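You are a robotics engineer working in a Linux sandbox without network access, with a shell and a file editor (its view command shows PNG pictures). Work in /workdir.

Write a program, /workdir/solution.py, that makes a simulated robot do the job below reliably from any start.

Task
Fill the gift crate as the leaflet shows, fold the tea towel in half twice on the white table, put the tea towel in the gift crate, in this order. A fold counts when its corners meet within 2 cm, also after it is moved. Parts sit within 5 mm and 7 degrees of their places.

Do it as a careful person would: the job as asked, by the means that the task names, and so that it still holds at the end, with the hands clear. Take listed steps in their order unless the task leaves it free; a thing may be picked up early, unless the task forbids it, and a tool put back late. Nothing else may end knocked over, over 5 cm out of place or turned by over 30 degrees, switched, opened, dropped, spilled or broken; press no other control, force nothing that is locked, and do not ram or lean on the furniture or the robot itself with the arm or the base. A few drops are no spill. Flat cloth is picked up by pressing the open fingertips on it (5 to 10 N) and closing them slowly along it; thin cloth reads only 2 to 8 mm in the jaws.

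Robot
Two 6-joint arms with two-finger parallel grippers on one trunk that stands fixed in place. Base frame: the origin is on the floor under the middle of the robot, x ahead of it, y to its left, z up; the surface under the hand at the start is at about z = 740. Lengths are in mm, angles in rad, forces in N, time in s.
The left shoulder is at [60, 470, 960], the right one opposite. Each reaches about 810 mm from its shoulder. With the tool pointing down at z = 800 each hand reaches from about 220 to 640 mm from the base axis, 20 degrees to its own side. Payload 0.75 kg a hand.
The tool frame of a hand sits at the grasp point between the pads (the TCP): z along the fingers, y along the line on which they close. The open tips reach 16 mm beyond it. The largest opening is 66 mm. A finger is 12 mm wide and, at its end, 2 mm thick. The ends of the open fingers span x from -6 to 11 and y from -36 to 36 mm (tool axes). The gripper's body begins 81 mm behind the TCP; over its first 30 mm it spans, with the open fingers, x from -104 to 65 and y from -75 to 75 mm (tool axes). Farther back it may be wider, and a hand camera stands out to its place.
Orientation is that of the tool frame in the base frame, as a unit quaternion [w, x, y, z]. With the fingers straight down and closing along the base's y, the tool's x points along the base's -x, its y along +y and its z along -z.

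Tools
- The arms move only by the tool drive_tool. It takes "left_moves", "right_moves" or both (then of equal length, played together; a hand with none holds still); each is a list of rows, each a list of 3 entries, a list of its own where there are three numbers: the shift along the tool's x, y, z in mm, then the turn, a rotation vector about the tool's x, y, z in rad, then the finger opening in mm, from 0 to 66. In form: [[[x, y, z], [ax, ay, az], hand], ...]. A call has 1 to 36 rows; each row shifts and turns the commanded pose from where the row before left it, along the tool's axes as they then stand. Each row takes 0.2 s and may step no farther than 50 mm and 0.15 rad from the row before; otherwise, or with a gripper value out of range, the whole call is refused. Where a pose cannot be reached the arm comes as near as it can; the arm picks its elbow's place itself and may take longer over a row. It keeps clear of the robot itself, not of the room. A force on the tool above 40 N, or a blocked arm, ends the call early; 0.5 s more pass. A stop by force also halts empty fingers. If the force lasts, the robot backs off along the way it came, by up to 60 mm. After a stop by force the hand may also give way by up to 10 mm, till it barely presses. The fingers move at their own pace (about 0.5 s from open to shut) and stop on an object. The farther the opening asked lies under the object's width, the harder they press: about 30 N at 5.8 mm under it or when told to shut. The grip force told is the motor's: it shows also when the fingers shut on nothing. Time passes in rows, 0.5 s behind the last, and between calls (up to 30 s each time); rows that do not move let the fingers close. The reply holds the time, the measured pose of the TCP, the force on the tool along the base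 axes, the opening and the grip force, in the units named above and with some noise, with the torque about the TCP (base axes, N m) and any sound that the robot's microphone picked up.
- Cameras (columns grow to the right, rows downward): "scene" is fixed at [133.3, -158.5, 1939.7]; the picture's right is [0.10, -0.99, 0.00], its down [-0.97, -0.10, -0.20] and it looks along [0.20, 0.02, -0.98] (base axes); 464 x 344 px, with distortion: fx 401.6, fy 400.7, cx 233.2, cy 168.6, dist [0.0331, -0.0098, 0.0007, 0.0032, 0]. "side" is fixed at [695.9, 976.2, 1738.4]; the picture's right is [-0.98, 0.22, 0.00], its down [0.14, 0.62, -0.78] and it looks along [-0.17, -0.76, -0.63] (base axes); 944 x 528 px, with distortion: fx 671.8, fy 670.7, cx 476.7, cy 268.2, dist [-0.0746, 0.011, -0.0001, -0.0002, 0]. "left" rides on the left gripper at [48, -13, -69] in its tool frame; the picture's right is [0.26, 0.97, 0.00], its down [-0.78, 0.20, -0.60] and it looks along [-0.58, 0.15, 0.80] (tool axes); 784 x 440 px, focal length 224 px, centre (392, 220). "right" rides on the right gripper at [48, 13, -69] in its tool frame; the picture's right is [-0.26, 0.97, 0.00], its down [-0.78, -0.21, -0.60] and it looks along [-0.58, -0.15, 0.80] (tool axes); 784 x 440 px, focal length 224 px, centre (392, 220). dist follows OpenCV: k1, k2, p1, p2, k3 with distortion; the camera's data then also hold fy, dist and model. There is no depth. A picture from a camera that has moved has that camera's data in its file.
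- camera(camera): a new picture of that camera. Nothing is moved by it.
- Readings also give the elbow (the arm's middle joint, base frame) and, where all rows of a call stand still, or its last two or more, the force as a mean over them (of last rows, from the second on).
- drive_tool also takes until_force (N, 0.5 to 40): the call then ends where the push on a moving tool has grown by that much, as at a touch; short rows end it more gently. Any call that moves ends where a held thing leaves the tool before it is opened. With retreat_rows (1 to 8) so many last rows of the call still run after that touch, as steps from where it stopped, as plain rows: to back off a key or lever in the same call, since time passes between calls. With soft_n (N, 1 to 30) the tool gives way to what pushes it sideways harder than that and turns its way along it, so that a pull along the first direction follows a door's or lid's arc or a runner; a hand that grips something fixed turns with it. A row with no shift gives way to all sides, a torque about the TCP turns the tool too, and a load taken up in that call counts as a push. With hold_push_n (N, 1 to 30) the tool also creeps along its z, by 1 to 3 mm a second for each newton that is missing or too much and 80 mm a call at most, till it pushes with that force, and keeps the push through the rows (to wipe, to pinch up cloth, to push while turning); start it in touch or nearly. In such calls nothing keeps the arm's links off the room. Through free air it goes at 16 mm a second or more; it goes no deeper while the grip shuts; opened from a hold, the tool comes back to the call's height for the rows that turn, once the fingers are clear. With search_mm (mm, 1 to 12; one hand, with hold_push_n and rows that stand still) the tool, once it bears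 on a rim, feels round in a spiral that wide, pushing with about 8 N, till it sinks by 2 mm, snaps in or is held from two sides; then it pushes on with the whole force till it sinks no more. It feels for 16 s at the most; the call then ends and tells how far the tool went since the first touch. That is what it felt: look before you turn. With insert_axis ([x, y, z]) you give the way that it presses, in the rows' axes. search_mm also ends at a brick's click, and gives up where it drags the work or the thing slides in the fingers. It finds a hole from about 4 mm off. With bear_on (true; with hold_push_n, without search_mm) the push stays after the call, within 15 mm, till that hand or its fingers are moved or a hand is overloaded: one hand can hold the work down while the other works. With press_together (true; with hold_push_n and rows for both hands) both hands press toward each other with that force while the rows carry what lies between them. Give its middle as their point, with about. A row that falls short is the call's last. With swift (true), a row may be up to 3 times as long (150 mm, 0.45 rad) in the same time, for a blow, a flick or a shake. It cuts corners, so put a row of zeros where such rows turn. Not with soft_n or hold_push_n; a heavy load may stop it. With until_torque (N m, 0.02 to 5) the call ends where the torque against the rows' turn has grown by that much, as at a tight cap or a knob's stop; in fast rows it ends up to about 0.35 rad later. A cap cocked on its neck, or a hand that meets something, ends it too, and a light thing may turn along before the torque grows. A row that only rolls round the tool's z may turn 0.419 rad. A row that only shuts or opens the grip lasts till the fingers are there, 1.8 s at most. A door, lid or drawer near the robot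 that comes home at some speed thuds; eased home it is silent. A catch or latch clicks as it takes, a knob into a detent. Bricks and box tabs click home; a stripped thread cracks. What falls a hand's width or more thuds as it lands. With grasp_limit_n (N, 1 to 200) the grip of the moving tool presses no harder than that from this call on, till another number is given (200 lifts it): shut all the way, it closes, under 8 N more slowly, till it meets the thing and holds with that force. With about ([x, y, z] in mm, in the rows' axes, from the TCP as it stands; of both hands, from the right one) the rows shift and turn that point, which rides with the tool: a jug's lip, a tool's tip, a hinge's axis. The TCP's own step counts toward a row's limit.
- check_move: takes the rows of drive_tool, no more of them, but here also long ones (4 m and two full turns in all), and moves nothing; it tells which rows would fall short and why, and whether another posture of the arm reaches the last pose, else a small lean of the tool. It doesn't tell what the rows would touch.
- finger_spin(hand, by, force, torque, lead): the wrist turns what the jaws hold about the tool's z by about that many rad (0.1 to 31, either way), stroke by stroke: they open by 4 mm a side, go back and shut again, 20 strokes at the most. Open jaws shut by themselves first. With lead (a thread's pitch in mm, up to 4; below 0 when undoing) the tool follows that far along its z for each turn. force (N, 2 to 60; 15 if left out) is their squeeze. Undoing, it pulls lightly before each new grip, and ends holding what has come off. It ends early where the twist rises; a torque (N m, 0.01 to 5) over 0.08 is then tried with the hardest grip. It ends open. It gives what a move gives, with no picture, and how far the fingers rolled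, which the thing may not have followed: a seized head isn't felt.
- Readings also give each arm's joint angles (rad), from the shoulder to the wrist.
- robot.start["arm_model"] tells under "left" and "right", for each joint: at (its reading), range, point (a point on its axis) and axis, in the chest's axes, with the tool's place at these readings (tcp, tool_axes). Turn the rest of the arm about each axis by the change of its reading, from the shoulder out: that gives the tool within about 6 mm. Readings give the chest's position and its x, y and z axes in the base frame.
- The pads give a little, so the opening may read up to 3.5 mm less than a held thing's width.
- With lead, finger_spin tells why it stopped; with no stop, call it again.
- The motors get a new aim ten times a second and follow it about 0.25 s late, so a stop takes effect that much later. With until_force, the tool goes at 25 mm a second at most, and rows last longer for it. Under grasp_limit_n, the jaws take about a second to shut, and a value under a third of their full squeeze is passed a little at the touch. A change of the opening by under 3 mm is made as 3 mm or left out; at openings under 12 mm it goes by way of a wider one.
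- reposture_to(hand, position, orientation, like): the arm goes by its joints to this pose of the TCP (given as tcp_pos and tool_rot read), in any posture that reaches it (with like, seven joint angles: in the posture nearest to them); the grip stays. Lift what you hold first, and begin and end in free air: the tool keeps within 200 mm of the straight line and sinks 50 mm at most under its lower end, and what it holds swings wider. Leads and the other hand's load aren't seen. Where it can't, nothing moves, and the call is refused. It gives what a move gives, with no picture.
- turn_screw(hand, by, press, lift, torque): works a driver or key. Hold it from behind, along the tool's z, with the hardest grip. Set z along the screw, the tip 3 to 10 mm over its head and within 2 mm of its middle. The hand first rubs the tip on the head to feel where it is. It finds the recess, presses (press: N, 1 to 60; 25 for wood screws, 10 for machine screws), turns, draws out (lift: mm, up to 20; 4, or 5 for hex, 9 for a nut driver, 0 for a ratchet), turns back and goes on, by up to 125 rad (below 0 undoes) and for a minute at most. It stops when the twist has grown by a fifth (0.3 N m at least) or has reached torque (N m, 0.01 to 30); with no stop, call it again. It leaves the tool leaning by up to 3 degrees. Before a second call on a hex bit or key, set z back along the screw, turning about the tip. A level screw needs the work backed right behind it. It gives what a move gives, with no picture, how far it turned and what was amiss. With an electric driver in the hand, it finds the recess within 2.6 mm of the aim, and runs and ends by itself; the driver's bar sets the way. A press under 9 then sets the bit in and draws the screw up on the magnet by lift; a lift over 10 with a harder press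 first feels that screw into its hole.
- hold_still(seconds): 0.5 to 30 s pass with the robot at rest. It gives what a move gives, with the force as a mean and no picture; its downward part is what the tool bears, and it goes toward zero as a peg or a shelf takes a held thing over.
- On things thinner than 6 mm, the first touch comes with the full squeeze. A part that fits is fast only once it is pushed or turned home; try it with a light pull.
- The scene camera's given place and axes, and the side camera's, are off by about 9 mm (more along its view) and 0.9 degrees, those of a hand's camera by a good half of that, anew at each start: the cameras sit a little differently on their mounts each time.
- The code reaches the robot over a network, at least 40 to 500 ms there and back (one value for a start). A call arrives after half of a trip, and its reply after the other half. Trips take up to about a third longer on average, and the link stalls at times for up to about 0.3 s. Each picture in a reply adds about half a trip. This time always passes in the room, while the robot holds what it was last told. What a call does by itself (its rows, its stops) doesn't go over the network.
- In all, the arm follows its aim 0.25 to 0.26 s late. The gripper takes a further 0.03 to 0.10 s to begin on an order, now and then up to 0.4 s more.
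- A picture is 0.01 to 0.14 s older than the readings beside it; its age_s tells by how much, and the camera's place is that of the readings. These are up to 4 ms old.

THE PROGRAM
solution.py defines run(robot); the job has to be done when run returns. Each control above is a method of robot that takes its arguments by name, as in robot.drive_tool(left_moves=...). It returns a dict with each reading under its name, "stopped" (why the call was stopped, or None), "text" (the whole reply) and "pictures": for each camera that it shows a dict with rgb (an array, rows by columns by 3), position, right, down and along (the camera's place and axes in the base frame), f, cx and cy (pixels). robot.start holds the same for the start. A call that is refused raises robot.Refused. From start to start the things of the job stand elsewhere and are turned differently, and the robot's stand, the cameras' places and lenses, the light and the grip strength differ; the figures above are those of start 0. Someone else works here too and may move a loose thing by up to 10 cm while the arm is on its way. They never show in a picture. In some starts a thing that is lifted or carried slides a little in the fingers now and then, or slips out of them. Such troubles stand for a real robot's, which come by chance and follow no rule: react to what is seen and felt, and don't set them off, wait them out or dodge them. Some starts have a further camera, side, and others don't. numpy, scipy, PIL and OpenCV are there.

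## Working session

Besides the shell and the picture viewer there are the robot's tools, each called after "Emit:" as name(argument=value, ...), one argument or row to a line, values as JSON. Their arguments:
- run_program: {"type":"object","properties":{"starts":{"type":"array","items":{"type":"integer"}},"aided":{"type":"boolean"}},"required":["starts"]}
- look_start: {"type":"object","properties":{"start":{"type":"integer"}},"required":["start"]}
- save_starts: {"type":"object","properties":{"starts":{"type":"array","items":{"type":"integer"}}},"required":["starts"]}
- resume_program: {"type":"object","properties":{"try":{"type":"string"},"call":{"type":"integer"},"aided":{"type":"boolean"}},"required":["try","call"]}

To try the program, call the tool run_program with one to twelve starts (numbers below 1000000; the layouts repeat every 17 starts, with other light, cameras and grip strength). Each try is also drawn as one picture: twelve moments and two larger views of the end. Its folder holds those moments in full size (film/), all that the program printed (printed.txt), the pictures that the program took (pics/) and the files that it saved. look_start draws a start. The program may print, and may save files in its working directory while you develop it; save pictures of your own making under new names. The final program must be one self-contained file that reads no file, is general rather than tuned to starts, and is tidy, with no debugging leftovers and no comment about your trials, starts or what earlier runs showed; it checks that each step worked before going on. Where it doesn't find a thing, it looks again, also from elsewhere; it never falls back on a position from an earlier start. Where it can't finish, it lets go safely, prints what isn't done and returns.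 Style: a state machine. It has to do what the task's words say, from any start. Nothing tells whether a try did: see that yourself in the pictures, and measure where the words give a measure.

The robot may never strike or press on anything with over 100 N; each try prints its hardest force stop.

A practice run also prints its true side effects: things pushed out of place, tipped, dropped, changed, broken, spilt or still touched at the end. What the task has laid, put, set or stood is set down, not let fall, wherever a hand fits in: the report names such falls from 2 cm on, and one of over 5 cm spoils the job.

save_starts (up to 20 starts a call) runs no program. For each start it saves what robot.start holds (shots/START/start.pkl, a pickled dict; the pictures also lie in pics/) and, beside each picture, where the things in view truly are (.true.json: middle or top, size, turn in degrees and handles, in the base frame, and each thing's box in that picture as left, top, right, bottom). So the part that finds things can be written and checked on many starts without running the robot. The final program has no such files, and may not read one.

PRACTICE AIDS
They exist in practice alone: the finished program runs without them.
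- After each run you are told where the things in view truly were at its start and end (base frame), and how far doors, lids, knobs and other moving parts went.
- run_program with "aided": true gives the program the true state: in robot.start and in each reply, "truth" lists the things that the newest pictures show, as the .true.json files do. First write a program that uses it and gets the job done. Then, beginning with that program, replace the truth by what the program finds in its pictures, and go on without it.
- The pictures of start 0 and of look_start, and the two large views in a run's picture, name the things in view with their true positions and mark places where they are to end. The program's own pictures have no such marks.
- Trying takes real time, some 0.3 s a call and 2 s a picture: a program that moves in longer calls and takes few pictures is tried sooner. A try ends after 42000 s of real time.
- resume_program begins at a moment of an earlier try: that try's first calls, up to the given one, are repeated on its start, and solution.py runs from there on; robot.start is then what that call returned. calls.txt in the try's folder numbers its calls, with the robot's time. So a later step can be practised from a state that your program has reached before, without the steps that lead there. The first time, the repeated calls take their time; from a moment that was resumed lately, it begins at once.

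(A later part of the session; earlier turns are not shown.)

```bash
cd /workdir; cat src/j_job.py; cat src/d_rig.py
```

```text
# --------------------------------------------------------------------------
# The state machine
# --------------------------------------------------------------------------

class Job:
    def __init__(self, robot):
        self.bench = Bench(robot)
        self.packer, self.folder = Packer(self.bench), Folder(self.bench)
        self.state = State.SURVEY
        self.mishaps = collections.Counter()
        self.crate_place = None  # where the crate belongs while it stands aside
        self.stowed = False

    def steps(self):
        """For each state, its step and the state that follows a mishap in it."""
        packer, folder = self.packer, self.folder
        return {
            State.SURVEY: (packer.survey, State.SURVEY),
            State.NEXT_PART: (packer.next_part, State.RESCUE_PART),
            State.FIND_PART: (packer.find_part, State.RESCUE_PART),
            State.PICK: (packer.pick, State.RESCUE_PART),
            State.CARRY: (packer.carry, State.RESCUE_PART),
            State.HAND_OVER: (packer.hand_over, State.RESCUE_PART),
            State.SET_ASIDE: (packer.set_aside, State.RESCUE_PART),
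            State.PLACE: (packer.place, State.RESCUE_PART),
            State.CHECK_PART: (packer.check_part, State.RESCUE_PART),
            State.RESCUE_PART: (packer.rescue_part, State.RESCUE_PART),
            State.MAKE_ROOM: (self.make_room, State.MAKE_ROOM),
            State.LIFT_TOWEL: (folder.lift_towel, State.RESCUE_TOWEL),
            State.TAKE_DIAGONAL: (folder.take_diagonal, State.RESCUE_TOWEL),
            State.TAKE_EDGE: (folder.take_edge, State.RESCUE_TOWEL),
            State.SPREAD: (folder.spread, State.RESCUE_TOWEL),
            State.TAKE_END: (folder.take_end, State.RESCUE_TOWEL),
            State.FIRST_FOLD: (folder.first_fold, State.RESCUE_TOWEL),
            State.TURN_TOWEL: (folder.turn_towel, State.RESCUE_TOWEL),
            State.PEEL_CORNERS: (folder.peel_corners, State.RESCUE_TOWEL),
            State.CLAMP_CORNERS: (folder.clamp_corners, State.RESCUE_TOWEL),
            State.SECOND_FOLD: (folder.second_fold, State.RESCUE_TOWEL),
            State.TAKE_FOLDED: (folder.take_folded, State.RESCUE_TOWEL),
            State.STOW: (folder.stow, State.RESCUE_TOWEL),
            State.RESCUE_TOWEL: (folder.rescue_towel, State.RESCUE_TOWEL),
            State.INSPECT: (self.inspect, State.RESCUE_TOWEL),
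            State.RETURN_CRATE: (self.return_crate, State.RETURN_CRATE),
        }

    def make_room(self):
        """Slide the crate aside if the towel needs its place."""
        bench = self.bench
        bench.follow_crate()
        shift, place = self.folder.choose_site(), bench.crate[:3, 3]
        if shift:
            self.crate_place = place if self.crate_place is None else self.crate_place
            self.packer.slide_crate(place - shift * EY)
        return State.LIFT_TOWEL

    def return_crate(self):
        if self.crate_place is not None:
            self.packer.slide_crate(self.crate_place)
        self.crate_place = None
        self.bench.park()
        return State.DONE

    def inspect(self):
        """See that the towel lies within the crate."""
        bench = self.bench
        bench.park()
        points = apply(inv(bench.crate), bench.towel_points(bench.look(), z=TABLE + 20))
        dbg('inspect', len(points), points.min(0), points.max(0), [seat_err(p) for p in bench.parts])  # DEV
        self.stowed = True
        return State.RETURN_CRATE

    def give_up(self, reason):
        """Set down what the hands hold, and tell what is left to do."""
        bench, packer = self.bench, self.packer
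        for part in filter(None, map(bench.load, bench.arms)):
            with contextlib.suppress(Trouble):
                packer.put_away(part)
        with contextlib.suppress(Trouble):
            if self.folder.yaws:
                self.folder.rescue_towel()
        with contextlib.suppress(Trouble):
            self.return_crate()
        undone = [f"the {part.name} is not in its place" for part in bench.parts if not part.packed]
        undone += ["the towel is not folded and in the crate"] * (not self.stowed)
        undone += ["the crate is not back in its place"] * (self.crate_place is not None)
        print(f"Stopped, because {reason}. Not done: {'; '.join(undone)}.")

    def run(self):
        while self.state is not State.DONE:
            step, fallback = self.steps()[self.state]
            checkpoint(self)  # DEV
            try:
                self.state = step()
            except (Trouble, self.bench.robot.Refused) as trouble:
                dbg('TROUBLE', self.state.name, trouble); [self.bench.look(a) for a in (*self.bench.arms, None)]  # DEV
                self.mishaps[fallback, self.packer.part] += 1
                self.mishaps[fallback, self.packer.part] += 2 * (fallback is State.RESCUE_TOWEL)  # DEV
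                if self.mishaps[fallback, self.packer.part] > 7:
                    self.give_up(f"in step {self.state.name} {trouble}")
                    return
                self.state = fallback
        print("The crate is filled, and the folded towel lies in it.")


def run(robot):
    Job(robot).run()


# --------------------------------------------------------------------------
# Calibration while working: every sighting of a standing thing ties the cameras together
# --------------------------------------------------------------------------

SCENE_SPREAD = np.r_[6, 6, 10, vec(0.6, 0.6, 0.6) * DEG]
SIGHTING_NOISE = np.r_[0.6, 0.6, 0.6, vec(0.15, 0.15, 0.15) * DEG]


class Unknown:
    def __init__(self, size):
        self.error = np.zeros(size)


class Landmark(Unknown):
    """A thing that stands level and still."""

    def __init__(self, place, yaw):
        super().__init__(3)
        self.first, self.turn = level(place, yaw), pose()

    def placed(self, error):
        return nudged(self.first, vec(error[0], error[1], 0, 0, 0, error[2]))

    @property
    def pose(self):
        return self.placed(self.error) @ self.turn


class Survey:
    """Least squares over the `error` of all that is registered."""

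    def __init__(self):
        self.slots, self.spread, self.facts = {}, np.zeros(0), []

    def register(self, owner, spread):
        self.slots[owner] = np.arange(len(spread)) + len(self.spread)
        self.spread = np.r_[self.spread, spread]
        return owner

    def landmark(self, T, z=TABLE):
        return self.register(Landmark(at_height(T[:3, 3], z), heading(T[:3, 0])), (60, 60, 0.3))

    def add(self, owners, residual):
        """Add a fact: residual(*errors of the owners) should be zero, with unit variance."""
        self.facts.append({"owners": owners, "residual": residual, "at": None})
        for _ in range(3):
            self.solve()

    def linearise(self, fact, index, x):
        cuts = np.cumsum([len(owner.error) for owner in fact["owners"]])[:-1]
        values = [fact["residual"](*np.split(y * self.spread[index], cuts))
                  for y in np.vstack([x, x + 1e-3 * np.eye(len(x))])]
        fact.update(at=x, value=values[0], slope=(np.array(values[1:]) - values[0]).T / 1e-3)

    def solve(self):
        x = np.concatenate([owner.error for owner in self.slots]) / self.spread
        normal, pull = np.eye(len(x)), -x
        for fact in self.facts:
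            index = np.concatenate([self.slots[owner] for owner in fact["owners"]])
            fresh = fact["at"] is None
            if fresh or abs(x[index] - fact["at"]).max() > 0.4:
                self.linearise(fact, index, x[index])
            miss = fact["value"] + fact["slope"] @ (x[index] - fact["at"])
            weight = 0.1 if fresh else 1 / (1 + miss @ miss / 25)
            normal[np.ix_(index, index)] += weight * fact["slope"].T @ fact["slope"]
            pull[index] -= weight * fact["slope"].T @ miss
        x = (x + np.linalg.solve(normal, pull)) * self.spread
        for owner, index in self.slots.items():
            owner.error = x[index]


def whitener(info, vague, noise):
    """The matrix that scales a miss to unit variance; the rows of `noise` are further errors of a fit."""
    covariance = np.linalg.inv(info + np.diag(vague ** -2.0)) + noise.T @ noise
    return np.linalg.inv(np.linalg.cholesky(covariance))


# --------------------------------------------------------------------------
# The robot: moving and looking in true coordinates
# --------------------------------------------------------------------------

class Trouble(Exception):
    """A step did not work."""


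class Rig:
    def __init__(self, robot):
        self.robot = robot
        self.survey, self.tints = Survey(), collections.defaultdict(list)
        self.left, self.right = self.arms = [Arm(side, robot.start) for side in ("left", "right")]
        self.scene = self.survey.register(Unknown(6), SCENE_SPREAD)
        for arm in self.arms:
            self.survey.register(arm, ARM_SPREAD)
            self.anchor(arm)
            self.seat_camera(self.view(arm, robot.start["pictures"][arm.side]), 1.0)

    def anchor(self, arm):
        """The fingertips lie within some millimetres of where they are read."""
        q, tip = arm.joints, arm.reading[:3, 3]
        self.survey.add([arm], lambda error: (apply(arm.deviation(q, error), tip) - tip) / 5)

    def seat_camera(self, view, scale=0.3):
        """Learn from the fingers in a picture how the hand's camera sits."""
        arm = view.arm
        seat = arm.camera
        outline = np.concatenate([pieces(a, b, 5) for a, b in FINGER_EDGES])
        one, other = fingers([outline], arm.width)
        edges = np.concatenate([one, other[:, ::-1]])
        fit = EdgeFit(View(view.picture, seat), lambda x: apply(seat @ inv(nudged(seat, x)), edges),
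                      LIGHTER, ARM_SPREAD[11:] * scale, contrast=0.1)
        if fit.share > 0.5:
            found = nudged(seat, fit.x)
            scaled = whitener(3 * fit.info, 10 * ARM_SPREAD[11:], np.diag(0.03 * ARM_SPREAD[11:]))
            self.survey.add([arm], lambda error: scaled @ gap(found, nudged(arm.seat, error[11:])))

    def view(self, arm, picture, alone=False):
        view = View(picture, tints=self.tints[arm])
        told = view.T
        view.arm, view.picture = arm, picture
        if arm is None:
            view.owner, view.placed = self.scene, lambda error: nudged(told, error)
        else:
            q, reading = arm.joints, told @ inv(arm.seat)
            view.owner = arm
            view.placed = lambda error: arm.deviation(q, error) @ reading @ nudged(arm.seat, error[11:])
            arm.reading = reading
        view.T = view.placed(view.owner.error)
        for other in [arm] if alone else self.arms:
            view.hidden |= view.cover(other.parts()[:4 if other is arm else None], 1 if arm is None else 2)
        return view

    def look(self, arm=None, alone=False):
        """A new picture from an arm's camera, or from the scene camera; `alone` if the other arm hides nothing."""
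        name = "scene" if arm is None else arm.side
        return self.view(arm, self.robot.camera(camera=name)["pictures"][name], alone)

    def sighted(self, view, mark, fit):
        """Tell the survey that a rigid fit in this view shows the landmark."""
        blur = np.r_[(fit.pose[:3, 3] - view.eye) * 0.8 / fit.size, 0, 0, 0]
        scaled = whitener(fit.info, np.r_[50, 50, 50, 0.3, 0.3, 0.3], np.vstack([np.diag(SIGHTING_NOISE), blur]))
        quarters = round(heading((inv(mark.first) @ fit.pose)[:3, 0]) / (math.pi / 2))
        before, after = inv(fit.pivot) @ view.T, level((0, 0, 0), quarters * math.pi / 2) @ inv(fit.pose) @ fit.pivot
        placed = view.placed

        def residual(camera_error, mark_error):
            return scaled @ gap(np.eye(4), before @ inv(placed(camera_error)) @ mark.placed(mark_error) @ after)
        self.survey.add([view.owner, mark], residual)
        corrected = view.placed(view.owner.error)
        fit.pose, view.T = corrected @ inv(view.T) @ fit.pose, corrected

    def run(self, *paths, **options):
        """Play paths together. Returns None, or why they were stopped; the paths then keep the rows that are left."""
        paths = [path for path in paths if path.rows]
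        total = max((len(path.rows) for path in paths), default=0)
        for first in range(0, total, 36):
            moves, swift, states = {}, False, {}
            for path in paths:
                rows = [path.rows[min(i, len(path.rows) - 1)] for i in range(first, min(first + 36, total))]
                steps = [inv(before) @ row[0] for before, row in zip([path.arm.command] + [row[0] for row in rows], rows)]
                steps = [(step[:3, 3], rotvec(step[:3, :3])) for step in steps]
                swift |= any(norm(shift) > 49.9 or norm(turn) > 0.149 for shift, turn in steps)
                moves[path.arm.side + "_moves"] = [[np.round(shift, 4).tolist(), np.round(turn, 6).tolist(), row[1]]
                                                   for (shift, turn), row in zip(steps, rows)]
                states[path.arm] = rows[-1]
            reply = self.robot.drive_tool(**moves, **options, **({"swift": True} if swift else {}))
            for arm, state in states.items():
                arm.command, arm.opening, arm.aim, arm.trim, arm.play = state
            for arm in self.arms:
                arm.read(reply)
            if reply["stopped"]:
                dbg('STOP', reply["stopped"])  # DEV
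                row = re.search(r"row (\d+)", reply["stopped"])
                for path in paths:
                    path.arm.rest()
                    path.rows = path.rows[first + (int(row[1]) - 1 if row else 36):] or path.rows[-1:]
                return reply["stopped"]
            if "out of reach" in reply["text"]:
                dbg('STOP', re.search(".*out of reach.*", reply["text"])[0])  # DEV
                for path in paths:
                    path.arm.rest()
                    with contextlib.suppress(self.robot.Refused):
                        self.align(path.arm)
                if any(norm(gap(path.end, path.arm.pose)[:3]) > 20 for path in paths):
                    return "it is out of reach"
        return None

    def align(self, arm):
        """Send the arm to where it is by an absolute pose, so that its commanded pose is known."""
        x, y, z, w = Rotation.from_matrix(arm.reading[:3, :3]).as_quat()
        like = np.insert(arm.joints * arm.signs, 2, 0)
        reply = self.robot.reposture_to(hand=arm.side, position=arm.reading[:3, 3].tolist(),
                                        orientation=[w, x, y, z], like=like.tolist())
        arm.rest()
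        arm.read(reply)

    def settle(self, *arms, within=1.5, tries=2):
        """Make up for sag and friction until the arms stand at their goals."""
        for _ in range(tries):
            dbg('   off', *[g6(gap(arm.goal, arm.pose)) for arm in arms])  # DEV
            astray = [arm for arm in arms if norm(gap(arm.pose, arm.goal) * (1, 1, 0.5, 50, 50, 100)) > within]
            if not astray:
                return
            self.move(*(Path(arm).correct().wait(1) for arm in astray))

    def move(self, *paths, **options):
        stopped = self.run(*paths, **options)
        if stopped:
            raise Trouble(stopped)
```

```bash
cd /workdir; cat exp/full.py exp/dev.py exp/logger.py
```

```text
import os
K = int((os.getcwd().split('start') + ['0'])[1] or 0)
LEAD[0] = 5.0 * (K % 2)
_give_up = Job.give_up
def run(robot):
    def go():
        job = Job(robot)
        def give_up(reason):
            dbg('GIVE UP', reason)
            p = job.packer.part
            if p is None or job.state is State.SURVEY: return _give_up(job, reason)
            with contextlib.suppress(Trouble):
                if p.arm: job.packer.put_away(p)
            p.arm, p.packed, job.state = None, True, State.NEXT_PART; job.run()
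        job.give_up = give_up
        job.run()
    guarded(go)

NAMES = {'red jar': 'rhubarb sauce jar', 'purple jar': 'chia jam jar', 'yellow jar': 'maple syrup jar', 'green jar': 'chutney jar', 'divider': 'crate divider', 'spoon': 'jam spoon', 'dipper': 'syrup dipper'}
def g6(g): return np.r_[g[:3], g[3:] / DEG].round(1)
def gs(g): return '%s/%d/w%d' % (apply(g.tool, TIP).round(), round(math.acos(-g.tool[2, 2]) / DEG), g.width)
def err(part, T):
    t = LOG.truth.get(NAMES.get(part.name))
    if not t: return '--'
    return np.r_[apply(T, part.model.high * UP / 2) - t['centre'], wrap(heading(T[:3, 0]) / DEG - t['yaw'], 180) * (part.turns is TWOFOLD), math.acos(min(1, T[2, 2])) / DEG, t['tilt']].round(1)
def seat_err(part):
    t, c = LOG.truth.get(NAMES.get(part.name)), LOG.truth.get('gift crate')
    if not t: return '--'
    C = level(at_height(c['centre'], 740), c['yaw'] * DEG)
    return np.r_[apply(inv(C @ part.home), t['centre']) - part.model.high * UP / 2, wrap(t['yaw'] - c['yaw'], 180), t['tilt']].round(1)
def rel_err(b, part, T):
    t, c = LOG.truth.get(NAMES.get(part.name)), LOG.truth.get('gift crate')
    if not t: return '--'
    return (apply(inv(b.crate) @ T, part.model.high * UP / 2) - apply(inv(level(at_height(c['centre'], 740), c['yaw'] * DEG)), t['centre'])).round(1)
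def own(): return np.array(LOG.truth['tea towel']['own_corners'])
def gaps(): C = own(); return [int(norm(C[i] - C[j])) for i, j in ((0, 3), (1, 2), (0, 1), (2, 3), (0, 2), (1, 3))]
def checkpoint(job):
    "save what is needed to resume"
    b = job.bench
    dbg('==', job.state.name)
    d = dict(state=job.state.name, err=[o.error for o in (b.scene, b.left, b.right)], seat=[a.seat for a in b.arms],
             arm=[(a.command, a.opening, a.aim, a.trim, a.play) for a in b.arms], crate=b.crate if CRATE in b.marks else None,
             fix=list(b.fixtures.values()), crate_place=job.crate_place, heap=b.heap[0][0].parts[0] if b.heap else None, edges=b.edges,
             parts=[dict(p.__dict__, model=None, grips=None, turns=None, arm=p.arm and p.arm.side, grip=p.grip and p.grips.index(p.grip)) for p in b.parts],
             part=job.packer.part and job.packer.part.name,
             folder={k: [tuple(c) for c in v] if k == 'corners' and v else v for k, v in job.folder.__dict__.items() if k not in ('bench', 'left', 'right', 'yaws', 'pinches') and not callable(v)}, pinches={a.side: tuple(y) for a, y in job.folder.pinches.items()}, yaws={a.side: y for a, y in job.folder.yaws.items()})
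    with contextlib.suppress(Exception): _pk.dumps(d); _cps[LOG.n] = d; _pk.dump(_cps, open('cp.pkl', 'wb'))
_cps = {}
def restore(robot, run, n):
    d = _pk.load(open('/workdir/runs/%s/cp.pkl' % run, 'rb'))[n]
    now = robot.start
    first = _pk.load(open('/workdir/shots/0/start.pkl', 'rb'))
    robot.start = first; job = Job(robot); b = job.bench; robot.start = dict(now, pictures=now.get('pictures') or {})
    b.survey = Survey()
    for o, e, s in zip((b.scene, b.left, b.right), d['err'], (SCENE_SPREAD, ARM_SPREAD, ARM_SPREAD)):
        o.error = e; b.survey.register(o, s); b.survey.add([o], lambda x, e=e, s=s: (x - e) / s * 30)
    for a, s, c in zip(b.arms, d['seat'], d['arm']):
        a.read(now if 'left_tcp_pos' in now else robot.hold_still(seconds=0.5)); a.seat = s; a.command, a.opening, a.aim, a.trim, a.play = c
    b.marks[CRATE] = m = b.survey.landmark(d['crate']); b.survey.add([m], lambda e: e / vec(.5, .5, .003))
    b.fixtures = dict(zip((HOLDER, LEAFLET, BLOCK), d['fix'] + [d['parts'][-1]['pose']])); b.heap = [] if d["heap"] is None else [(Solid(d["heap"]), pose())]; b.edges = d['edges']
    for p, q in zip(b.parts, d['parts']):
        p.__dict__.update({k: v for k, v in q.items() if k in ('pose', 'last', 'in_hand', 'packed', 'home')})
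        p.arm = q['arm'] and getattr(b, q['arm']); p.grip = None if q['grip'] is None else p.grips[min(q['grip'], len(p.grips) - 1)]
        if p.name == d['part']: job.packer.part = p
    job.folder.__dict__.update(d['folder']); job.folder.yaws = {getattr(b, k): v for k, v in d['yaws'].items()}
    job.folder.corners = [Corner(*c) for c in d['folder'].get('corners') or []]
    job.folder.pinches = {getattr(b, k): Pinch(*v) for k, v in d.get('pinches', {}).items()}
    for (k, (T, w)), p in zip(sorted(d.get('grips', {}).items()), FLAT_PINCHES):
        job.folder.pinches[getattr(b, k)] = p._replace(point=vec(1, 1, 0) * (6 + w / 2) - p.away * w / 2, opening=w)
    job.state = State[d['state']]; job.crate_place = d.get('crate_place')
    return job
def guarded(f):
    try: f()
    except Exception as e:
        import traceback; dbg(traceback.format_exc()); print(repr(e)[:200])
def auto_restore(robot):
    import glob
    now = robot.start
    for fn in sorted(glob.glob('/workdir/runs/0[2-9]*/cp.pkl')):
        try: cps = _pk.load(open(fn, 'rb'))
        except Exception: continue
        f = open(fn.replace('cp.pkl', 'log.pkl'), 'rb'); last = hit = None
        while True:
            try: n, name, kw, r, t = _pk.load(f)
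            except Exception: break
            last = r if 'left_tcp_pos' in r else last
            if n in cps and abs(last['time_s'] - now.get('time_s', last['time_s'])) < 4:
                if 'left_tcp_pos' not in now: now = robot.start = robot.hold_still(seconds=0.5)
                if all(norm(np.subtract(last[k], now[k])) < 1.2 for k in ('left_tcp_pos', 'right_tcp_pos')):
                    hit = n
        if hit is not None: dbg('restored', fn, hit); job = restore(robot, fn.split('/')[-2], hit); job.bench.look(); return job
FILM = 0
def film(f, paths):
    "play a pinch in pieces, with pictures"
    if FILM and len(paths[0].rows) > 9:
        for k in (-5, -2):
            heads = []
            for p in paths: h = copy.copy(p); h.rows, p.rows = p.rows[:k], p.rows[k:]; heads.append(h)
            f.play(*heads); [f.bench.look(p.arm) for p in paths]; dbg('   film', *[(p.arm.width, tips(p.arm).round(1), round(p.arm.force[2])) for p in paths], *own())
def side_view():
    with contextlib.suppress(Exception): LOG.camera(camera='side')
def more(*a): pass
def portrait(f, four, crate=False):
    "close pictures of the stacked corners"
    b = f.bench
    if not hasattr(LOG, 'n'): return
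    C = own(); middle = at_height(np.mean(LOG.truth['tea towel']['corners'], 0), 745)
    todo = list(zip(b.arms, f.corners))[:2 - four]
    if crate: todo = [(b.right, Corner(at_height(C.mean(0), 750), unit(at_height(middle - C.mean(0), 0))))]
    with contextlib.suppress(Trouble):
        for arm, c in todo:
            for point, h in ((middle, 270), (c.tip + 55 * c.inward, 230), (c.tip + 45 * c.inward, 165))[arm is b.right and not crate:3 - crate]:
                b.go(arm, overhead(arm, point, h), OPEN); b.look(arm); dbg('  portrait', 'crate' if crate else 'F2' if four else 'F1', arm.side, h, c.tip.round(), c.inward)
            b.move(b.aside(arm))
ORDER = [None]
def stack():
    "F1: top minus bottom corner at (left, right); later: L2, L3, L4 minus L1, and the largest gap"
    C = own()
    if len(C) < 4: return ''
    D = np.linalg.norm(C[:, None] - C[None], axis=-1)
    if ORDER[0] is None: return gaps()
    l1, l2, l3, l4 = ORDER[0]; r = lambda v: tuple(int(round(x)) for x in v)
    if D[l1, l4] > 100: return 'left %s right %s' % (r(C[l2] - C[l1]), r(C[l3] - C[l4]))
    return 'L2 %s L3 %s L4 %s max %d' % (r(C[l2] - C[l1]), r(C[l3] - C[l1]), r(C[l4] - C[l1]), D.max())
def note(self, frame, *words, cams=None):
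    b = self.bench
    [b.look(a) for a in cams or b.arms]
    C = apply(inv(frame), own() + (3, -2, 0))
    dbg(*words, [a.width for a in b.arms], *[tuple(int(x) for x in c.round()) for c in (C[list(ORDER[0])] if ORDER[0] and len(C) == 4 else C)], stack())
_first_fold = Folder.first_fold
def first_fold(self):
    C = own()
    if len(C) == 4:
        o = np.argsort(C[:, 2]); low, high = sorted(o[:2], key=lambda i: -C[i, 1]), sorted(o[2:], key=lambda i: -C[i, 1])
        ORDER[0] = low[0], high[0], high[1], low[1]; dbg('F1 order', *ORDER[0])
    return _first_fold(self)
Folder.first_fold = first_fold

import pickle as _pk, time as _time
np.set_printoptions(precision=2, suppress=True, linewidth=200)
class _Log:
    def __init__(s, robot):
        s._r = robot; s.start = robot.start; s.Refused = robot.Refused; s.n = 0
        s.f = open('log.pkl', 'wb'); s.t0 = _time.time(); s.truth = {}; s.now = 0
        import os; os.makedirs('im', exist_ok=True)
        s._put('start', {}, robot.start)
    def _put(s, name, kw, r):
        d = dict(r); d['pictures'] = {}
        s.now = r.get('time_s', s.now)
        for t in r.get('truth') or []: s.truth[t['name'] + ('_top' if 'top' in t else '')] = t
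        for c, p in (r.get('pictures') or {}).items():
            fn = 'im/%03d_%s.png' % (s.n, c); cv2.imwrite(fn, np.ascontiguousarray(p['rgb'][..., ::-1]))
            d['pictures'][c] = dict(p, rgb=fn)
        _pk.dump((s.n, name, kw, d, _time.time() - s.t0), s.f); s.f.flush()
    def __getattr__(s, name):
        def call(**kw):
            r = getattr(s._r, name)(**kw); s.n += 1; s._put(name, kw, r); return r
        return call
_run = run
def run(robot):
    global LOG
    LOG = _Log(robot); print('began', _time.strftime('%H:%M:%S'))
    try: _run(LOG)
    finally: print('ended', _time.strftime('%H:%M:%S'), 'real', round(_time.time() - LOG.t0), 'cpu', round(_time.process_time()), 'sim', LOG.now)
_dbg = None
def dbg(*a):
    global _dbg
    if _dbg is None: _dbg = open('dbg.txt', 'w')
    print('[%d %.0fs]' % (LOG.n, LOG.now), *[round(float(x), 2) if isinstance(x, (float, np.floating)) else x for x in a], file=_dbg, flush=True)
_views = []
_look = Rig.look
def _look2(self, arm=None, alone=False):
    v = _look(self, arm, alone); v.n = LOG.n
    _views.append((LOG.n, v.placed, v.owner, v.T.copy(), np.packbits(v.hidden > 0), None if arm is None else arm.pose)); return v
Rig.look = _look2
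_run2 = run
def run(robot):
    try: _run2(robot)
    finally: _pk.dump({n: (pl(o.error), T, h, P) for n, pl, o, T, h, P in _views}, open('views.pkl', 'wb'))
```

```bash
cd /workdir; cat src/h_fill.py
```

```text
# --------------------------------------------------------------------------
# Filling the crate. Each step returns the state that follows it.
# --------------------------------------------------------------------------

State = enum.Enum("State", "SURVEY NEXT_PART FIND_PART PICK CARRY HAND_OVER SET_ASIDE PLACE CHECK_PART RESCUE_PART "
                           "MAKE_ROOM LIFT_TOWEL TAKE_DIAGONAL TAKE_EDGE SPREAD TAKE_END FIRST_FOLD TURN_TOWEL "
                           "PEEL_CORNERS CLAMP_CORNERS SECOND_FOLD TAKE_FOLDED STOW RESCUE_TOWEL INSPECT RETURN_CRATE DONE")
HOPS = [(0, 0), (2.7, 0), (2.7, 180), (2.7, 65), (2.7, -115), (2.7, -65), (2.7, 115), (5, 0), (5, 180)]  # mm, degrees


class Packer:
    def __init__(self, bench):
        self.bench = bench
        self.left, self.right = bench.arms
        self.part = None

    def survey(self):
        """Find all the things, and calibrate the arms and the scene camera on them."""
        bench = self.bench
        for arm in bench.arms:
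            bench.align(arm)
        bench.park()
        above = bench.look()
        finders = {DIVIDER_IN_BLOCK: find_divider, FULL_HOLDER: find_holder, LEAFLET: find_leaflet}
        finders.update({jar: functools.partial(find_jar, jar) for jar in JARS.values()})
        for model, find in finders.items():
            fit = find(above, *WORK_AREA)
            bench.mark(model, *((above, fit) if fit else bench.search(find)))
        self.note_places(above)
        bench.locate_crate()
        bench.move(bench.aside(self.right))
        view, fit = bench.acquire(self.left, DIVIDER_IN_BLOCK, find_divider, 300)
        bench.sighted(view, bench.marks[DIVIDER_IN_BLOCK], fit)
        bench.recognise(view, FULL_HOLDER, 7, 0.03)
        bench.observe(bench.peek(self.left, fit.pose[:3, 3], 260, 0.9, 0.5), DIVIDER_IN_BLOCK)
        for yaw, lean in ((-1.6, 0.3), (-0.9, 0.0)):
            bench.go(self.left, pose((400, 80, 930), downward(yaw, lean)))
            bench.observe(bench.look(self.left), CRATE)
        self.note_places(above)
        return State.NEXT_PART

    def note_places(self, above):
        bench = self.bench
        above.T = above.placed(bench.scene.error)
        bench.edges = table_edges(above)
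        block, holder = bench.marks[DIVIDER_IN_BLOCK].pose, bench.marks[FULL_HOLDER].pose
        bench.fixtures.update({HOLDER: holder, LEAFLET: bench.marks[LEAFLET].pose, BLOCK: block})
        for part in bench.parts:
            if part.model is DIVIDER:
                part.pose = block @ IN_BLOCK
            else:
                part.pose = holder @ IN_HOLDER[part.name] if part.name in IN_HOLDER else bench.marks[part.model].pose
        heap = bench.towel_points(above, cell=7, z=TABLE + 20) - 20 * UP
        bench.heap = [(Solid(np.vstack([heap, (heap + heap.mean(0)) / 2 + 55 * UP])), pose())] if len(heap) else []
        dbg('places', *[err(p, p.pose)[:2] for p in bench.parts], vec(*bench.edges), bench.marks[LEAFLET].pose[:2, 3], heap.mean(0))  # DEV

    def next_part(self):
        self.part = next((part for part in self.bench.parts if not part.packed), None)
        if self.part is None:
            return State.MAKE_ROOM
        return State.FIND_PART if self.part.pose is None else State.PICK

    def find_part(self):
        """Look for a part that is not where it was: in its stand, which may have been moved, or anywhere else."""
        bench, part, tried, found = self.bench, self.part, [], []
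        bench.forget(part)
        for view, lead in ((view, lead) for view, area in bench.views(part.last) for lead in self.leads(part, view, *area)):
            if not any(lead.model is other.model and lead.model.alike(lead.pose, other.pose) for other in tried):
                tried.append(lead)
                found.append(self.confirm(part, view, lead))
                if found[-1][0] < 0.42:
                    break
        doubt, fit = cheapest(found)
        if doubt > 0.6:
            raise Trouble("it is nowhere to be seen")
        if fit.model is DIVIDER_IN_BLOCK:
            bench.fixtures[BLOCK] = standing(fit.pose)
            part.pose = bench.fixtures[BLOCK] @ IN_BLOCK
        elif HOLDER in fit.model.members:
            bench.fixtures[HOLDER] = standing(fit.pose)
            for utensil in bench.parts[bench.parts.index(part):]:
                if utensil is part or utensil.pose is not None and utensil.pose[2, 2] > 0.9:
                    utensil.pose = bench.fixtures[HOLDER] @ IN_HOLDER[utensil.name]
        else:
            part.pose = bench.resting(part.model, fit.pose)
        part.finds.append(part.pose)
        dbg('found', part.name, doubt, err(part, part.pose))  # DEV
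        return State.PICK

    def leads(self, part, view, low, high):
        """The fits within reach of what looks like the part in a view: upright, in a stand or not, and lying."""
        bench, jar = self.bench, part.model in JARS.values()
        view = bench.masked(view, models=[LEAFLET, *JARS.values()] + [CRATE] * (not jar))
        if jar:
            finders = [functools.partial(find_jar, part.model)]
        elif part.model is DIVIDER:
            finders = [find_divider, functools.partial(find_divider, model=DIVIDER)]
        else:
            finders = [functools.partial(find_holder, model=FULL_HOLDER if part.model is SPOON else DIPPER_IN_HOLDER)]
        for find in finders + [functools.partial(find_lying, part.model)]:
            fit = find(view, low, high)
            dbg('  lead', view.arm and view.arm.side, fit.merit, fit.pose[:3, 3].round(), fit.pose[:3, 2]) if fit else 0  # DEV
            if fit is not None and min(norm((fit.pose[:3, 3] - arm.shoulder)[:2]) for arm in bench.arms) < 760:
                yield fit

    def confirm(self, part, view, lead):
        """Follow up a lead with two close looks. Gives the doubt that is left, from 0 to 1, and the fit."""
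        bench, model = self.bench, lead.model
        middle = apply(lead.pose, model.middle)
        arm, rise = bench.nearest(middle), (view.eye - middle) / (view.eye - middle)[2]
        bench.move(bench.aside(bench.other(arm)))
        views = [bench.masked(bench.peek(arm, middle, 230, yaw)) for yaw in (-0.5, 0.5)]
        options = []
        for height in (0, 18, 36) if model is part.model else (0,):  # it may lie on something
            fit = Belief(shifted(lead.pose, height * rise), (7, 7, 4), (0.05, 0.05, 0.08), pose(middle + height * rise))
            for close in views + views[:1]:
                fit = model.refit(close, fit, bench.crate)
            T = fit.pose @ (pose() if model is part.model else IN_HOLDER.get(part.name, IN_BLOCK))
            merits = [part.model.refit(close, Belief(T, 1.5, 0.015), bench.crate).merit for close in views]
            failures = sum(part.model.alike(T, earlier) for earlier in part.finds)
            options.append((1 - np.mean(merits) + 0.08 * failures + height / 400, fit))
            dbg('  confirm', height, vec(*merits), failures, apply(T, part.model.middle), T[:3, 2], err(part, T))  # DEV
        return cheapest(options)

    def get_clear(self, part):
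        """Let go of all but a part that is still properly held, and rise."""
        bench = self.bench
        if part.arm is not None and not part.grip.fits(part.arm.width) and 1.2 < part.arm.width < part.grip.width:
            self.put_away(part)
        if part.arm is not None and not part.grip.fits(part.arm.width):
            part.last, part.arm = part.arm.pose @ part.in_hand, None
        elif part.pose is not None:
            part.last, part.pose = part.pose, None
        part.packed = False
        for arm in sorted(bench.arms, key=lambda arm: arm is part.arm):
            if arm is not part.arm:
                bench.squeeze(arm, max(arm.opening, arm.width + 10))
            bench.withdraw(arm, 45 * (UP if arm is part.arm else -arm.goal[:3, 2]))

    def rescue_part(self):
        """After a mishap: see where the crate stands, and go on with the part if it is still held."""
        bench, part = self.bench, self.part
        missed = part.arm is None and part.pose is not None and not part.packed
        self.get_clear(part)
        bench.follow_crate()
        if part.arm is None:
            at_home = norm(gap(part.last, bench.crate @ part.home)[:2]) < 10 and part.last[2, 2] > 0.9
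            return State.CHECK_PART if at_home and not missed else State.FIND_PART
        bench.check_load(part)
        return State.CARRY

    def ways(self, arm, part, T, placing=False):
        return accesses(arm, part, T, self.bench.obstacles(part), self.bench.heap, placing)

    def placings(self, part):
        return self.ways(self.right, part, self.bench.crate @ part.home, True)

    def best_pick(self, part, T, placings):
        """(cost, arm, grip, turned pose) for the best way to get a part from T into the crate without setting it down."""
        direct = cheapest((pick[0] + placing[0], self.right, *pick[1:]) for pick in self.ways(self.right, part, T)
                          for placing in placings if pick[1] is placing[1])
        if direct[1] is not None or part.model in JARS.values():
            return direct
        cost, pick = handover(part, self.left, self.ways(self.left, part, T), self.right, placings)[:2]
        return direct if pick is None else (cost, self.left, *pick[1:])

    def sight(self, arm, part, belief, models):
        """What is known of the part's pose after a look with the hand's camera, to which some models are fitted in turn."""
        view, fit = self.bench.look(arm, alone=True), belief
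        for model in models:
            fit = model.refit(view, fit)
        dbg('  sight', part.name, fit.count, fit.merit, g6(fit.x), 'err', err(part, fit.pose))  # DEV
        if fit.merit < (0.4 if isinstance(belief, Belief) and part.arm is None else 0.2):
            raise Trouble("it is not where it was")
        return fit

    def close_in(self, arm, part, grip, T, shift, turn):
        """Guide the hand onto a part that is expected at T, and shut it. Gives the part's pose in the hand."""
        bench, holder = self.bench, self.bench.fixtures[HOLDER]
        belief, models = Belief(T, shift, turn, pose(apply(T, part.model.middle))), [part.model]
        if part.name in IN_HOLDER and part.model.alike(T, holder @ IN_HOLDER[part.name]):
            models.insert(0, joined((HOLDER, inv(T) @ holder), (part.model, pose())))  # this shows better how far away it is
        grip.cost += 1  # unless it works, another grip comes first next time
        oblique = side_look(arm, T @ grip.tool, bench.surroundings(arm)) if grip.width < 30 else None
        if oblique is not None:
            bench.go(arm, oblique, OPEN)
            with contextlib.suppress(Trouble):
                belief = self.sight(arm, part, belief, models)
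        bench.go(arm, backed(belief.pose @ grip.tool, 65), OPEN)
        belief = self.sight(arm, part, belief, models)
        bench.move(Path(arm).open(grip.wide).line(backed(belief.pose @ grip.tool, 28), 25))
        bench.settle(arm, tries=1)
        T = self.sight(arm, part, belief, models).pose
        bench.move(Path(arm).line(backed(T @ grip.tool, 24)).line(T @ grip.tool, 12))
        if grip.scrapes:
            bench.move(Path(arm).correct(height=False).by(np.clip(gap(arm.goal, arm.pose)[2], -2, 3) * UP + 0.5 * UP))
        else:
            bench.settle(arm, within=2.0, tries=1)
        bench.squeeze(arm, 0)
        dbg('  closed', arm.width, g6(gap(T @ grip.tool, arm.pose)))  # DEV
        if not grip.fits(arm.width) or arm.width < 0.6 * grip.width:
            raise Trouble("the fingers missed it")
        grip.cost -= 1
        held = inv(arm.pose) @ T
        return shifted(held, -EY * apply(held @ grip.tool, TIP)[1])

    def take(self, part, arm, grip, T):
        bench = self.bench
        dbg('pick', part.name, arm.side, gs(grip))  # DEV
        bench.make_way(bench.other(arm), T, 450)
        part.in_hand = self.close_in(arm, part, grip, T, vec(7, 7, 2), vec(0.015, 0.015, 0.02))
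        part.arm, part.grip, part.pose = arm, grip, None
        bench.forget(part)
        bench.move(Path(arm).by(8 * UP).line(reachable(arm, arm.goal, 48 * UP), 14))
        bench.check_load(part)

    def pick(self):
        part = self.part
        choice = self.best_pick(part, part.pose, self.placings(part))
        if choice[1] is None:
            choice = cheapest((cost, arm, grip, T) for arm in self.bench.arms
                              for cost, grip, T in self.ways(arm, part, part.pose))
        if choice[1] is None:
            raise Trouble("no hand can take it")
        self.take(part, *choice[1:])
        return State.CARRY

    def carry(self):
        """Choose how the part gets from the hand that holds it to its place."""
        part, placings = self.part, self.placings(self.part)
        if part.arm is self.right and any(placing[1] is part.grip for placing in placings):
            return State.PLACE
        if part.arm is self.left and part.model not in JARS.values():
            return State.HAND_OVER
        return State.SET_ASIDE

    def hand_over(self):
        bench, part, giver, taker = self.bench, self.part, self.left, self.right
        plan = handover(part, giver, [(0, part.grip)], taker, self.placings(part))
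        if plan[1] is None:
            return State.SET_ASIDE
        _, _, (_, grip, _), T, turn = plan
        dbg('hand over', gs(grip), plan[0], T[:3, 3], heading(T[:3, 0]), heading(turn[:3, 0]))  # DEV
        bench.make_way(taker, T, 250)
        bench.go(giver, T @ inv(part.in_hand))
        bench.check_load(part)
        held = self.close_in(taker, part, grip, giver.pose @ part.in_hand @ turn, 4.0, 0.025)
        bench.squeeze(giver, part.grip.wide)
        part.arm, part.grip, part.in_hand = taker, grip, held
        bench.move(Path(giver).line(backed(giver.goal, 50), 25))
        return State.PLACE

    def free_places(self, part, wish):
        """Poses in which the held part can be set on the table: standing ones first, and those nearest to a wish."""
        bench = self.bench
        room = bench.free_space(bench.things(part) + bench.heap)
        spots, space = FLOOR[::8, ::8].reshape(-1, 3), room[::8, ::8].ravel()
        cost = np.linalg.norm(spots - wish, axis=1) + 300 * ramp(space, 75, 30) + 1e4 * (space < 26)
        attitudes = [ROUND[:1]] * (part.model in JARS.values()) + [[turn @ part.model.lying for turn in ROUND[::3]]]
        for attitude in attitudes:
            for spot, turn in itertools.product(spots[np.argsort(cost)[:70]], attitude):
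                if at_floor(room, spot + apply(turn, part.model.points)).min() > 5:
                    T = access(part.arm, part, pose(spot) @ turn, part.grip, part.grip.wide, bench.obstacles())[1]
                    if T is not None:
                        yield T

    def put_down(self, part, T):
        bench, arm = self.bench, part.arm
        seat = T @ inv(part.in_hand)
        bench.go(arm, shifted(seat, 40 * UP))
        bench.move(Path(arm).line(shifted(seat, 8 * UP), 15))
        bench.settle(arm, tries=1)
        bench.move(Path(arm).line(shifted(seat, -2.5 * UP), 3))
        self.let_go(part, T, part.grip.wide)

    def let_go(self, part, T, opening):
        bench, arm = self.bench, part.arm
        bench.squeeze(arm, opening)
        part.arm, part.pose = None, T
        away = [reachable(arm, backed(arm.goal, distance), rise * UP) for rise, distance in ((0, 25), (12, 50), (20, 70))]
        path = Path(arm).line(away[0], 12)
        for T, opening in zip(away[1:], (opening, OPEN)):
            if arm.strain(T) < math.inf:
                path.open(opening).line(T)
        bench.move(path)

    def set_aside(self):
        """Put the part where it can be taken with a better grip, or by the other hand."""
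        bench, part, placings = self.bench, self.part, self.placings(self.part)
        for T in self.free_places(part, vec(420, -20, TABLE)):
            if self.best_pick(part, T, placings)[1] is not None:
                dbg('set aside', T[:3, 3])  # DEV
                self.put_down(part, T)
                return State.PICK
        raise Trouble("there is no room to set it down")

    def put_away(self, part):
        """Set a held part on the nearest free place."""
        for T in itertools.islice(self.free_places(part, at_height(part.arm.pose[:3, 3], TABLE)), 1):
            self.put_down(part, T)

    def watch(self, part):
        """Measure the held part against the crate; a thin one from the side as well."""
        bench = self.bench
        bench.check_load(part, *map(bench.look_at_crate, bench.arms[part.model in JARS.values():]))

    def vantage(self, point, tool):
        """A pose from which the left hand's camera sees a point under the right hand at `tool`.

        That is best from the hand's side, and not along a wall of the crate.
        """
        obstacles = self.bench.obstacles() + [(hand(OPEN), shifted(tool, z * UP)) for z in (0, -50)]

        def cost(T):
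            sight = at_height(point - (T @ self.left.seat)[:3, 3], 0)
            askew = abs(wrap(heading(sight) - heading(self.bench.crate[:3, 0]), math.pi / 2))
            return (20 * ramp(clearance(hand(OPEN), T, obstacles, 40), 40, 20) + self.left.strain(T) / 2 + norm(sight) / 100
                    + 3 * abs(unit(sight) @ toward(tool_yaw(tool))) + 2.5 * ramp(askew, 0.3, 0.08))
        return min((gaze(self.left, point, distance, yaw, 0.85) for distance in range(220, 460, 40)
                    for yaw in (0, -0.4, 0.4, -0.8, 0.8)), key=cost)

    def thread(self, arm, part, T, end):
        """Start the divider into its slots, first at one `end` and then at the other. Tells whether both are in.

        It leans, so that an edge leads, and is swept across each slot as it comes down.
        """
        def held(along, across, depths, roll):
            span = 2 * DIVIDER.high[0] * end
            R = rot((0, np.subtract(*depths) / span, np.subtract(*across) / span)) @ rot(roll * EX)
            return T @ pose((along * end, np.mean(across), part.entry - np.mean(depths)), R) @ inv(part.in_hand)

        def awkwardness(side):
            tool = held(0, (0, 0), (0, 0), -side * 12 * DEG)
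            return arm.strain(tool) + 5 * ramp(clearance(hand(6), tool, [(hand(OPEN), self.left.pose)]), 30, 10)
        side = min((1, -1), key=awkwardness)
        path = Path(arm)
        for rows, along, across, depths, roll in (
                (4, -2.5, (-4.2, -4), (-5, -22), 12), (4, -2.5, (-4.2, -4), (4.5, -16), 12),
                (11, -2.5, (3.8, -4), (10.5, -14), 12), (5, 4, (2, -4.2), (10, -8), 11),
                (5, 4, (2, -4.2), (10, 5), 11), (11, 4, (1, 4.2), (10, 11.5), 11), (4, 1.5, (0, 0), (12, 12), 0)):
            path.line(held(along, side * vec(*across), depths, -side * roll * DEG), rows=rows)
        self.bench.move(path)
        self.bench.move(Path(arm).by(min(gap(arm.pose, arm.goal)[2], 0) * UP, 2))
        self.watch(part)
        off = gap(np.eye(4), inv(T) @ arm.pose @ part.in_hand)
        dbg('  thread', end, g6(off), g6(gap(arm.goal, arm.pose)), arm.force, seat_err(part))  # DEV
        return abs(off[4]) < 2.3 * DEG and off[2] + DIVIDER.high[0] * abs(off[4]) < part.entry - 4

    def sink(self, arm, part, T):
        """Lower the part to T. Where it meets an edge, lift it off and try next to that place."""
        for radius, angle in HOPS:
            seat = shifted(T, radius * toward(tool_yaw(arm.goal) + angle * DEG)) @ inv(part.in_hand)
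            height, stalls = gap(seat, arm.pose)[2], 0
            if radius:
                self.bench.move(Path(arm).line(shifted(arm.goal, (arm.pose - arm.goal)[2, 3] * UP + 4 * UP), 4)
                                .line(shifted(seat, (height + 4) * UP), 3))
                self.bench.settle(arm, within=0.8, tries=1)
            while height > 1.0 and stalls < 2:
                if not stalls:
                    free = arm.pose @ part.in_hand
                press = 5 if height > part.entry - 7 else 14
                path = Path(arm).correct(0 if stalls else 0.8, height=False)
                self.bench.move(path.line(shifted(seat, max(height - press, -2.5) * UP), press / 3))
                before, height = height, gap(seat, arm.pose)[2]
                dbg('  sink', radius, angle, g6(gap(seat, arm.pose)), arm.force)  # DEV
                stalls = stalls + 1 if height > before - 2 else 0
            if height < 8:
                return
            if part.name in IN_HOLDER:  # its foot stuck while the hand drifted on, which has turned it in the fingers
                pads, T_now = arm.pose @ PADS, arm.pose @ part.in_hand
                shaft, drift = apply(inv(pads), T_now[:3, 3]), at_height(gap(free, T_now)[:3], 0) @ pads[:3, :3]
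                part.in_hand = PADS @ pose(R=rot(np.cross(drift, shaft) * EY / (shaft @ shaft))) @ inv(pads) @ T_now
        raise Trouble("it does not go in")

    def centre(self, arm, part, home):
        """Nudge a jar that stands in its bay to the middle of it."""
        bench = self.bench
        for _ in range(2):
            self.watch(part)
            off = at_height(gap(arm.pose @ part.in_hand, bench.crate @ home)[:3], 0)
            dbg('  centre', off, seat_err(part))  # DEV
            if norm(off) < 1.8:
                return
            bench.move(Path(arm).by(5 * UP, 3).by(off, 2).wait(1).by(-5 * UP, 2.5))

    def place(self):
        bench, part, arm = self.bench, self.part, self.right
        cost, turned = access(arm, part, bench.crate @ part.home, part.grip, part.grip.ajar, bench.obstacles())
        if turned is None:
            return State.SET_ASIDE
        home = inv(bench.crate) @ turned
        dbg('place', part.name, cost)  # DEV

        def above(height):
            return shifted(bench.crate @ home, (part.entry + height) * UP) @ inv(part.in_hand)
        bench.go(arm, above(25))
        if part.model not in JARS.values():
            bench.go(self.left, self.vantage(turned[:3, 3] + 45 * UP, above(25)), OPEN)
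        for end in (1, -1, -1, 1):
            for height in (14, 12) if part.model is DIVIDER else (6, 3):
                self.watch(part)
                bench.move(Path(arm).line(above(height), 10))
                bench.settle(arm, within=0.8)
            if part.model is not DIVIDER or self.thread(arm, part, bench.crate @ home, end):
                break
            bench.withdraw(arm, 32 * UP, 8)
        else:
            raise Trouble("one end has missed its slot")
        self.sink(arm, part, bench.crate @ home)
        if part.model in JARS.values():
            self.centre(arm, part, home)
        part.packed = True
        self.let_go(part, bench.crate @ home, part.grip.ajar)
        return State.CHECK_PART

    def sighting(self, part, views):
        """The doubt, from 0 to 1, and the part's pose, as these views show it about its place in the crate."""
        bench = self.bench
        home = bench.crate @ part.home
        fit, merits = Belief(home, (3, 3, 4), part.wobble, home @ pose(part.model.middle)), []
        for view in views:
            fit = part.model.refit(bench.masked(view, part), fit, bench.crate)
            merits += [fit.merit] * fit.count
            dbg('verify', part.name, view.arm.side, fit.count, fit.merit, g6(self.misfit(part, fit.pose)), 'true', seat_err(part))  # DEV
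        return 1 - np.mean(merits) if len(merits) > 14 else 1.0, fit.pose

    def misfit(self, part, T):
        """How the part's middle at T is shifted and turned from its place."""
        middle = pose(part.model.middle)
        return gap(np.eye(4), inv(self.bench.crate @ part.home @ middle) @ T @ middle)

    def seated(self, part, T):
        off = self.misfit(part, T)
        slack = min(3.8 + 0.6 * part.retries, 5) if part.model in JARS.values() else 6
        return norm(off[:2]) < slack and abs(off[2]) < 5 and norm(off[3:5]) < 6 * DEG

    def check_part(self):
        """See that the part sits in its place; in doubt, look again from above."""
        bench, part, arm = self.bench, self.part, self.right
        jar = part.model in JARS.values()
        part.packed = True
        views = [bench.look_at_crate(arm) for arm in bench.arms[jar:]]
        if not jar:
            bench.move(bench.aside(self.left))
        sightings = [self.sighting(part, views)]
        if sightings[0][0] < 0.4 and self.seated(part, sightings[0][1]):
            return State.NEXT_PART
        views = []
        for yaw, lean in ((-0.7, 0.4), (0.7, 0.4), (0, 0.1)):
            bench.go(arm, gaze(arm, (bench.crate @ part.home)[:3, 3], 230 + part.model.high[2], yaw, lean), OPEN)
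            views.append(bench.look_at_crate(arm))
            if len(views) > 1:
                sightings.append(self.sighting(part, views[-2:]))
                if sightings[-1][0] < 0.52 and self.seated(part, sightings[-1][1]):
                    return State.NEXT_PART
        part.last = part.pose = bench.resting(part.model, cheapest(sightings)[1])
        part.packed, part.retries = False, part.retries + 1
        dbg('NOT SEATED')  # DEV
        if part.retries > 3:
            raise Trouble("it does not sit in its place")
        return State.PICK

    def wall_grip(self, way):
        """The best grip on a wall, in the crate's frame, to slide the crate by `way`."""
        bench, arm, options = self.bench, self.right, []
        for turn, yaw, lean in itertools.product(QUARTERS, (90, -90), (0, 15, 30)):
            point = apply(turn, (Crate.INNER + 4, 0, 30)) + 20 * abs(turn[0, 0]) * EY
            tool = turn @ Grip(apply(inv(turn), point), yaw, lean, 8).tool
            T, lead = bench.crate @ tool, (bench.crate @ turn)[:3, 0] @ unit(way)
            if clearance(hand(26), T, bench.obstacles()) > 3:
                options.append((arm.strain(T) + arm.strain(shifted(T, way)) - 9 * abs(lead) - lead, tool))
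        return cheapest(options)[1]

    def slide_crate(self, place):
        """Take the crate by a wall and slide it to a place."""
        bench, arm = self.bench, self.right
        for _ in range(4):
            bench.follow_crate()
            way = place - bench.crate[:3, 3]
            dbg('slide', way, heading(bench.crate[:3, 0]) / DEG, LOG.truth.get('gift crate', {}).get('centre'))  # DEV
            if norm(way) < 18:
                return
            tool = self.wall_grip(way)
            if tool is None:
                break
            bench.go(arm, backed(bench.crate @ tool, 70), OPEN)
            bench.look_at_crate(arm)
            bench.move(Path(arm).open(30).line(backed(bench.crate @ tool, 28), 25))
            bench.settle(arm, tries=1)
            bench.move(Path(arm).line(bench.crate @ tool, 12).open(0).wait(1))
            held = arm.pose
            try:
                if 3 < arm.width < 12:
                    bench.move(Path(arm).by(way + 4 * unit(way) + 2 * UP, 2).by(-2 * UP, 2))  # slowly, or the jars wander
            finally:
                bench.marks[CRATE] = bench.survey.landmark(shifted(bench.crate, gap(held, arm.pose)[:3]))
                bench.move(Path(arm).open(30).wait(1).by(50 * UP, 15))
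        raise Trouble("the crate does not slide")
```

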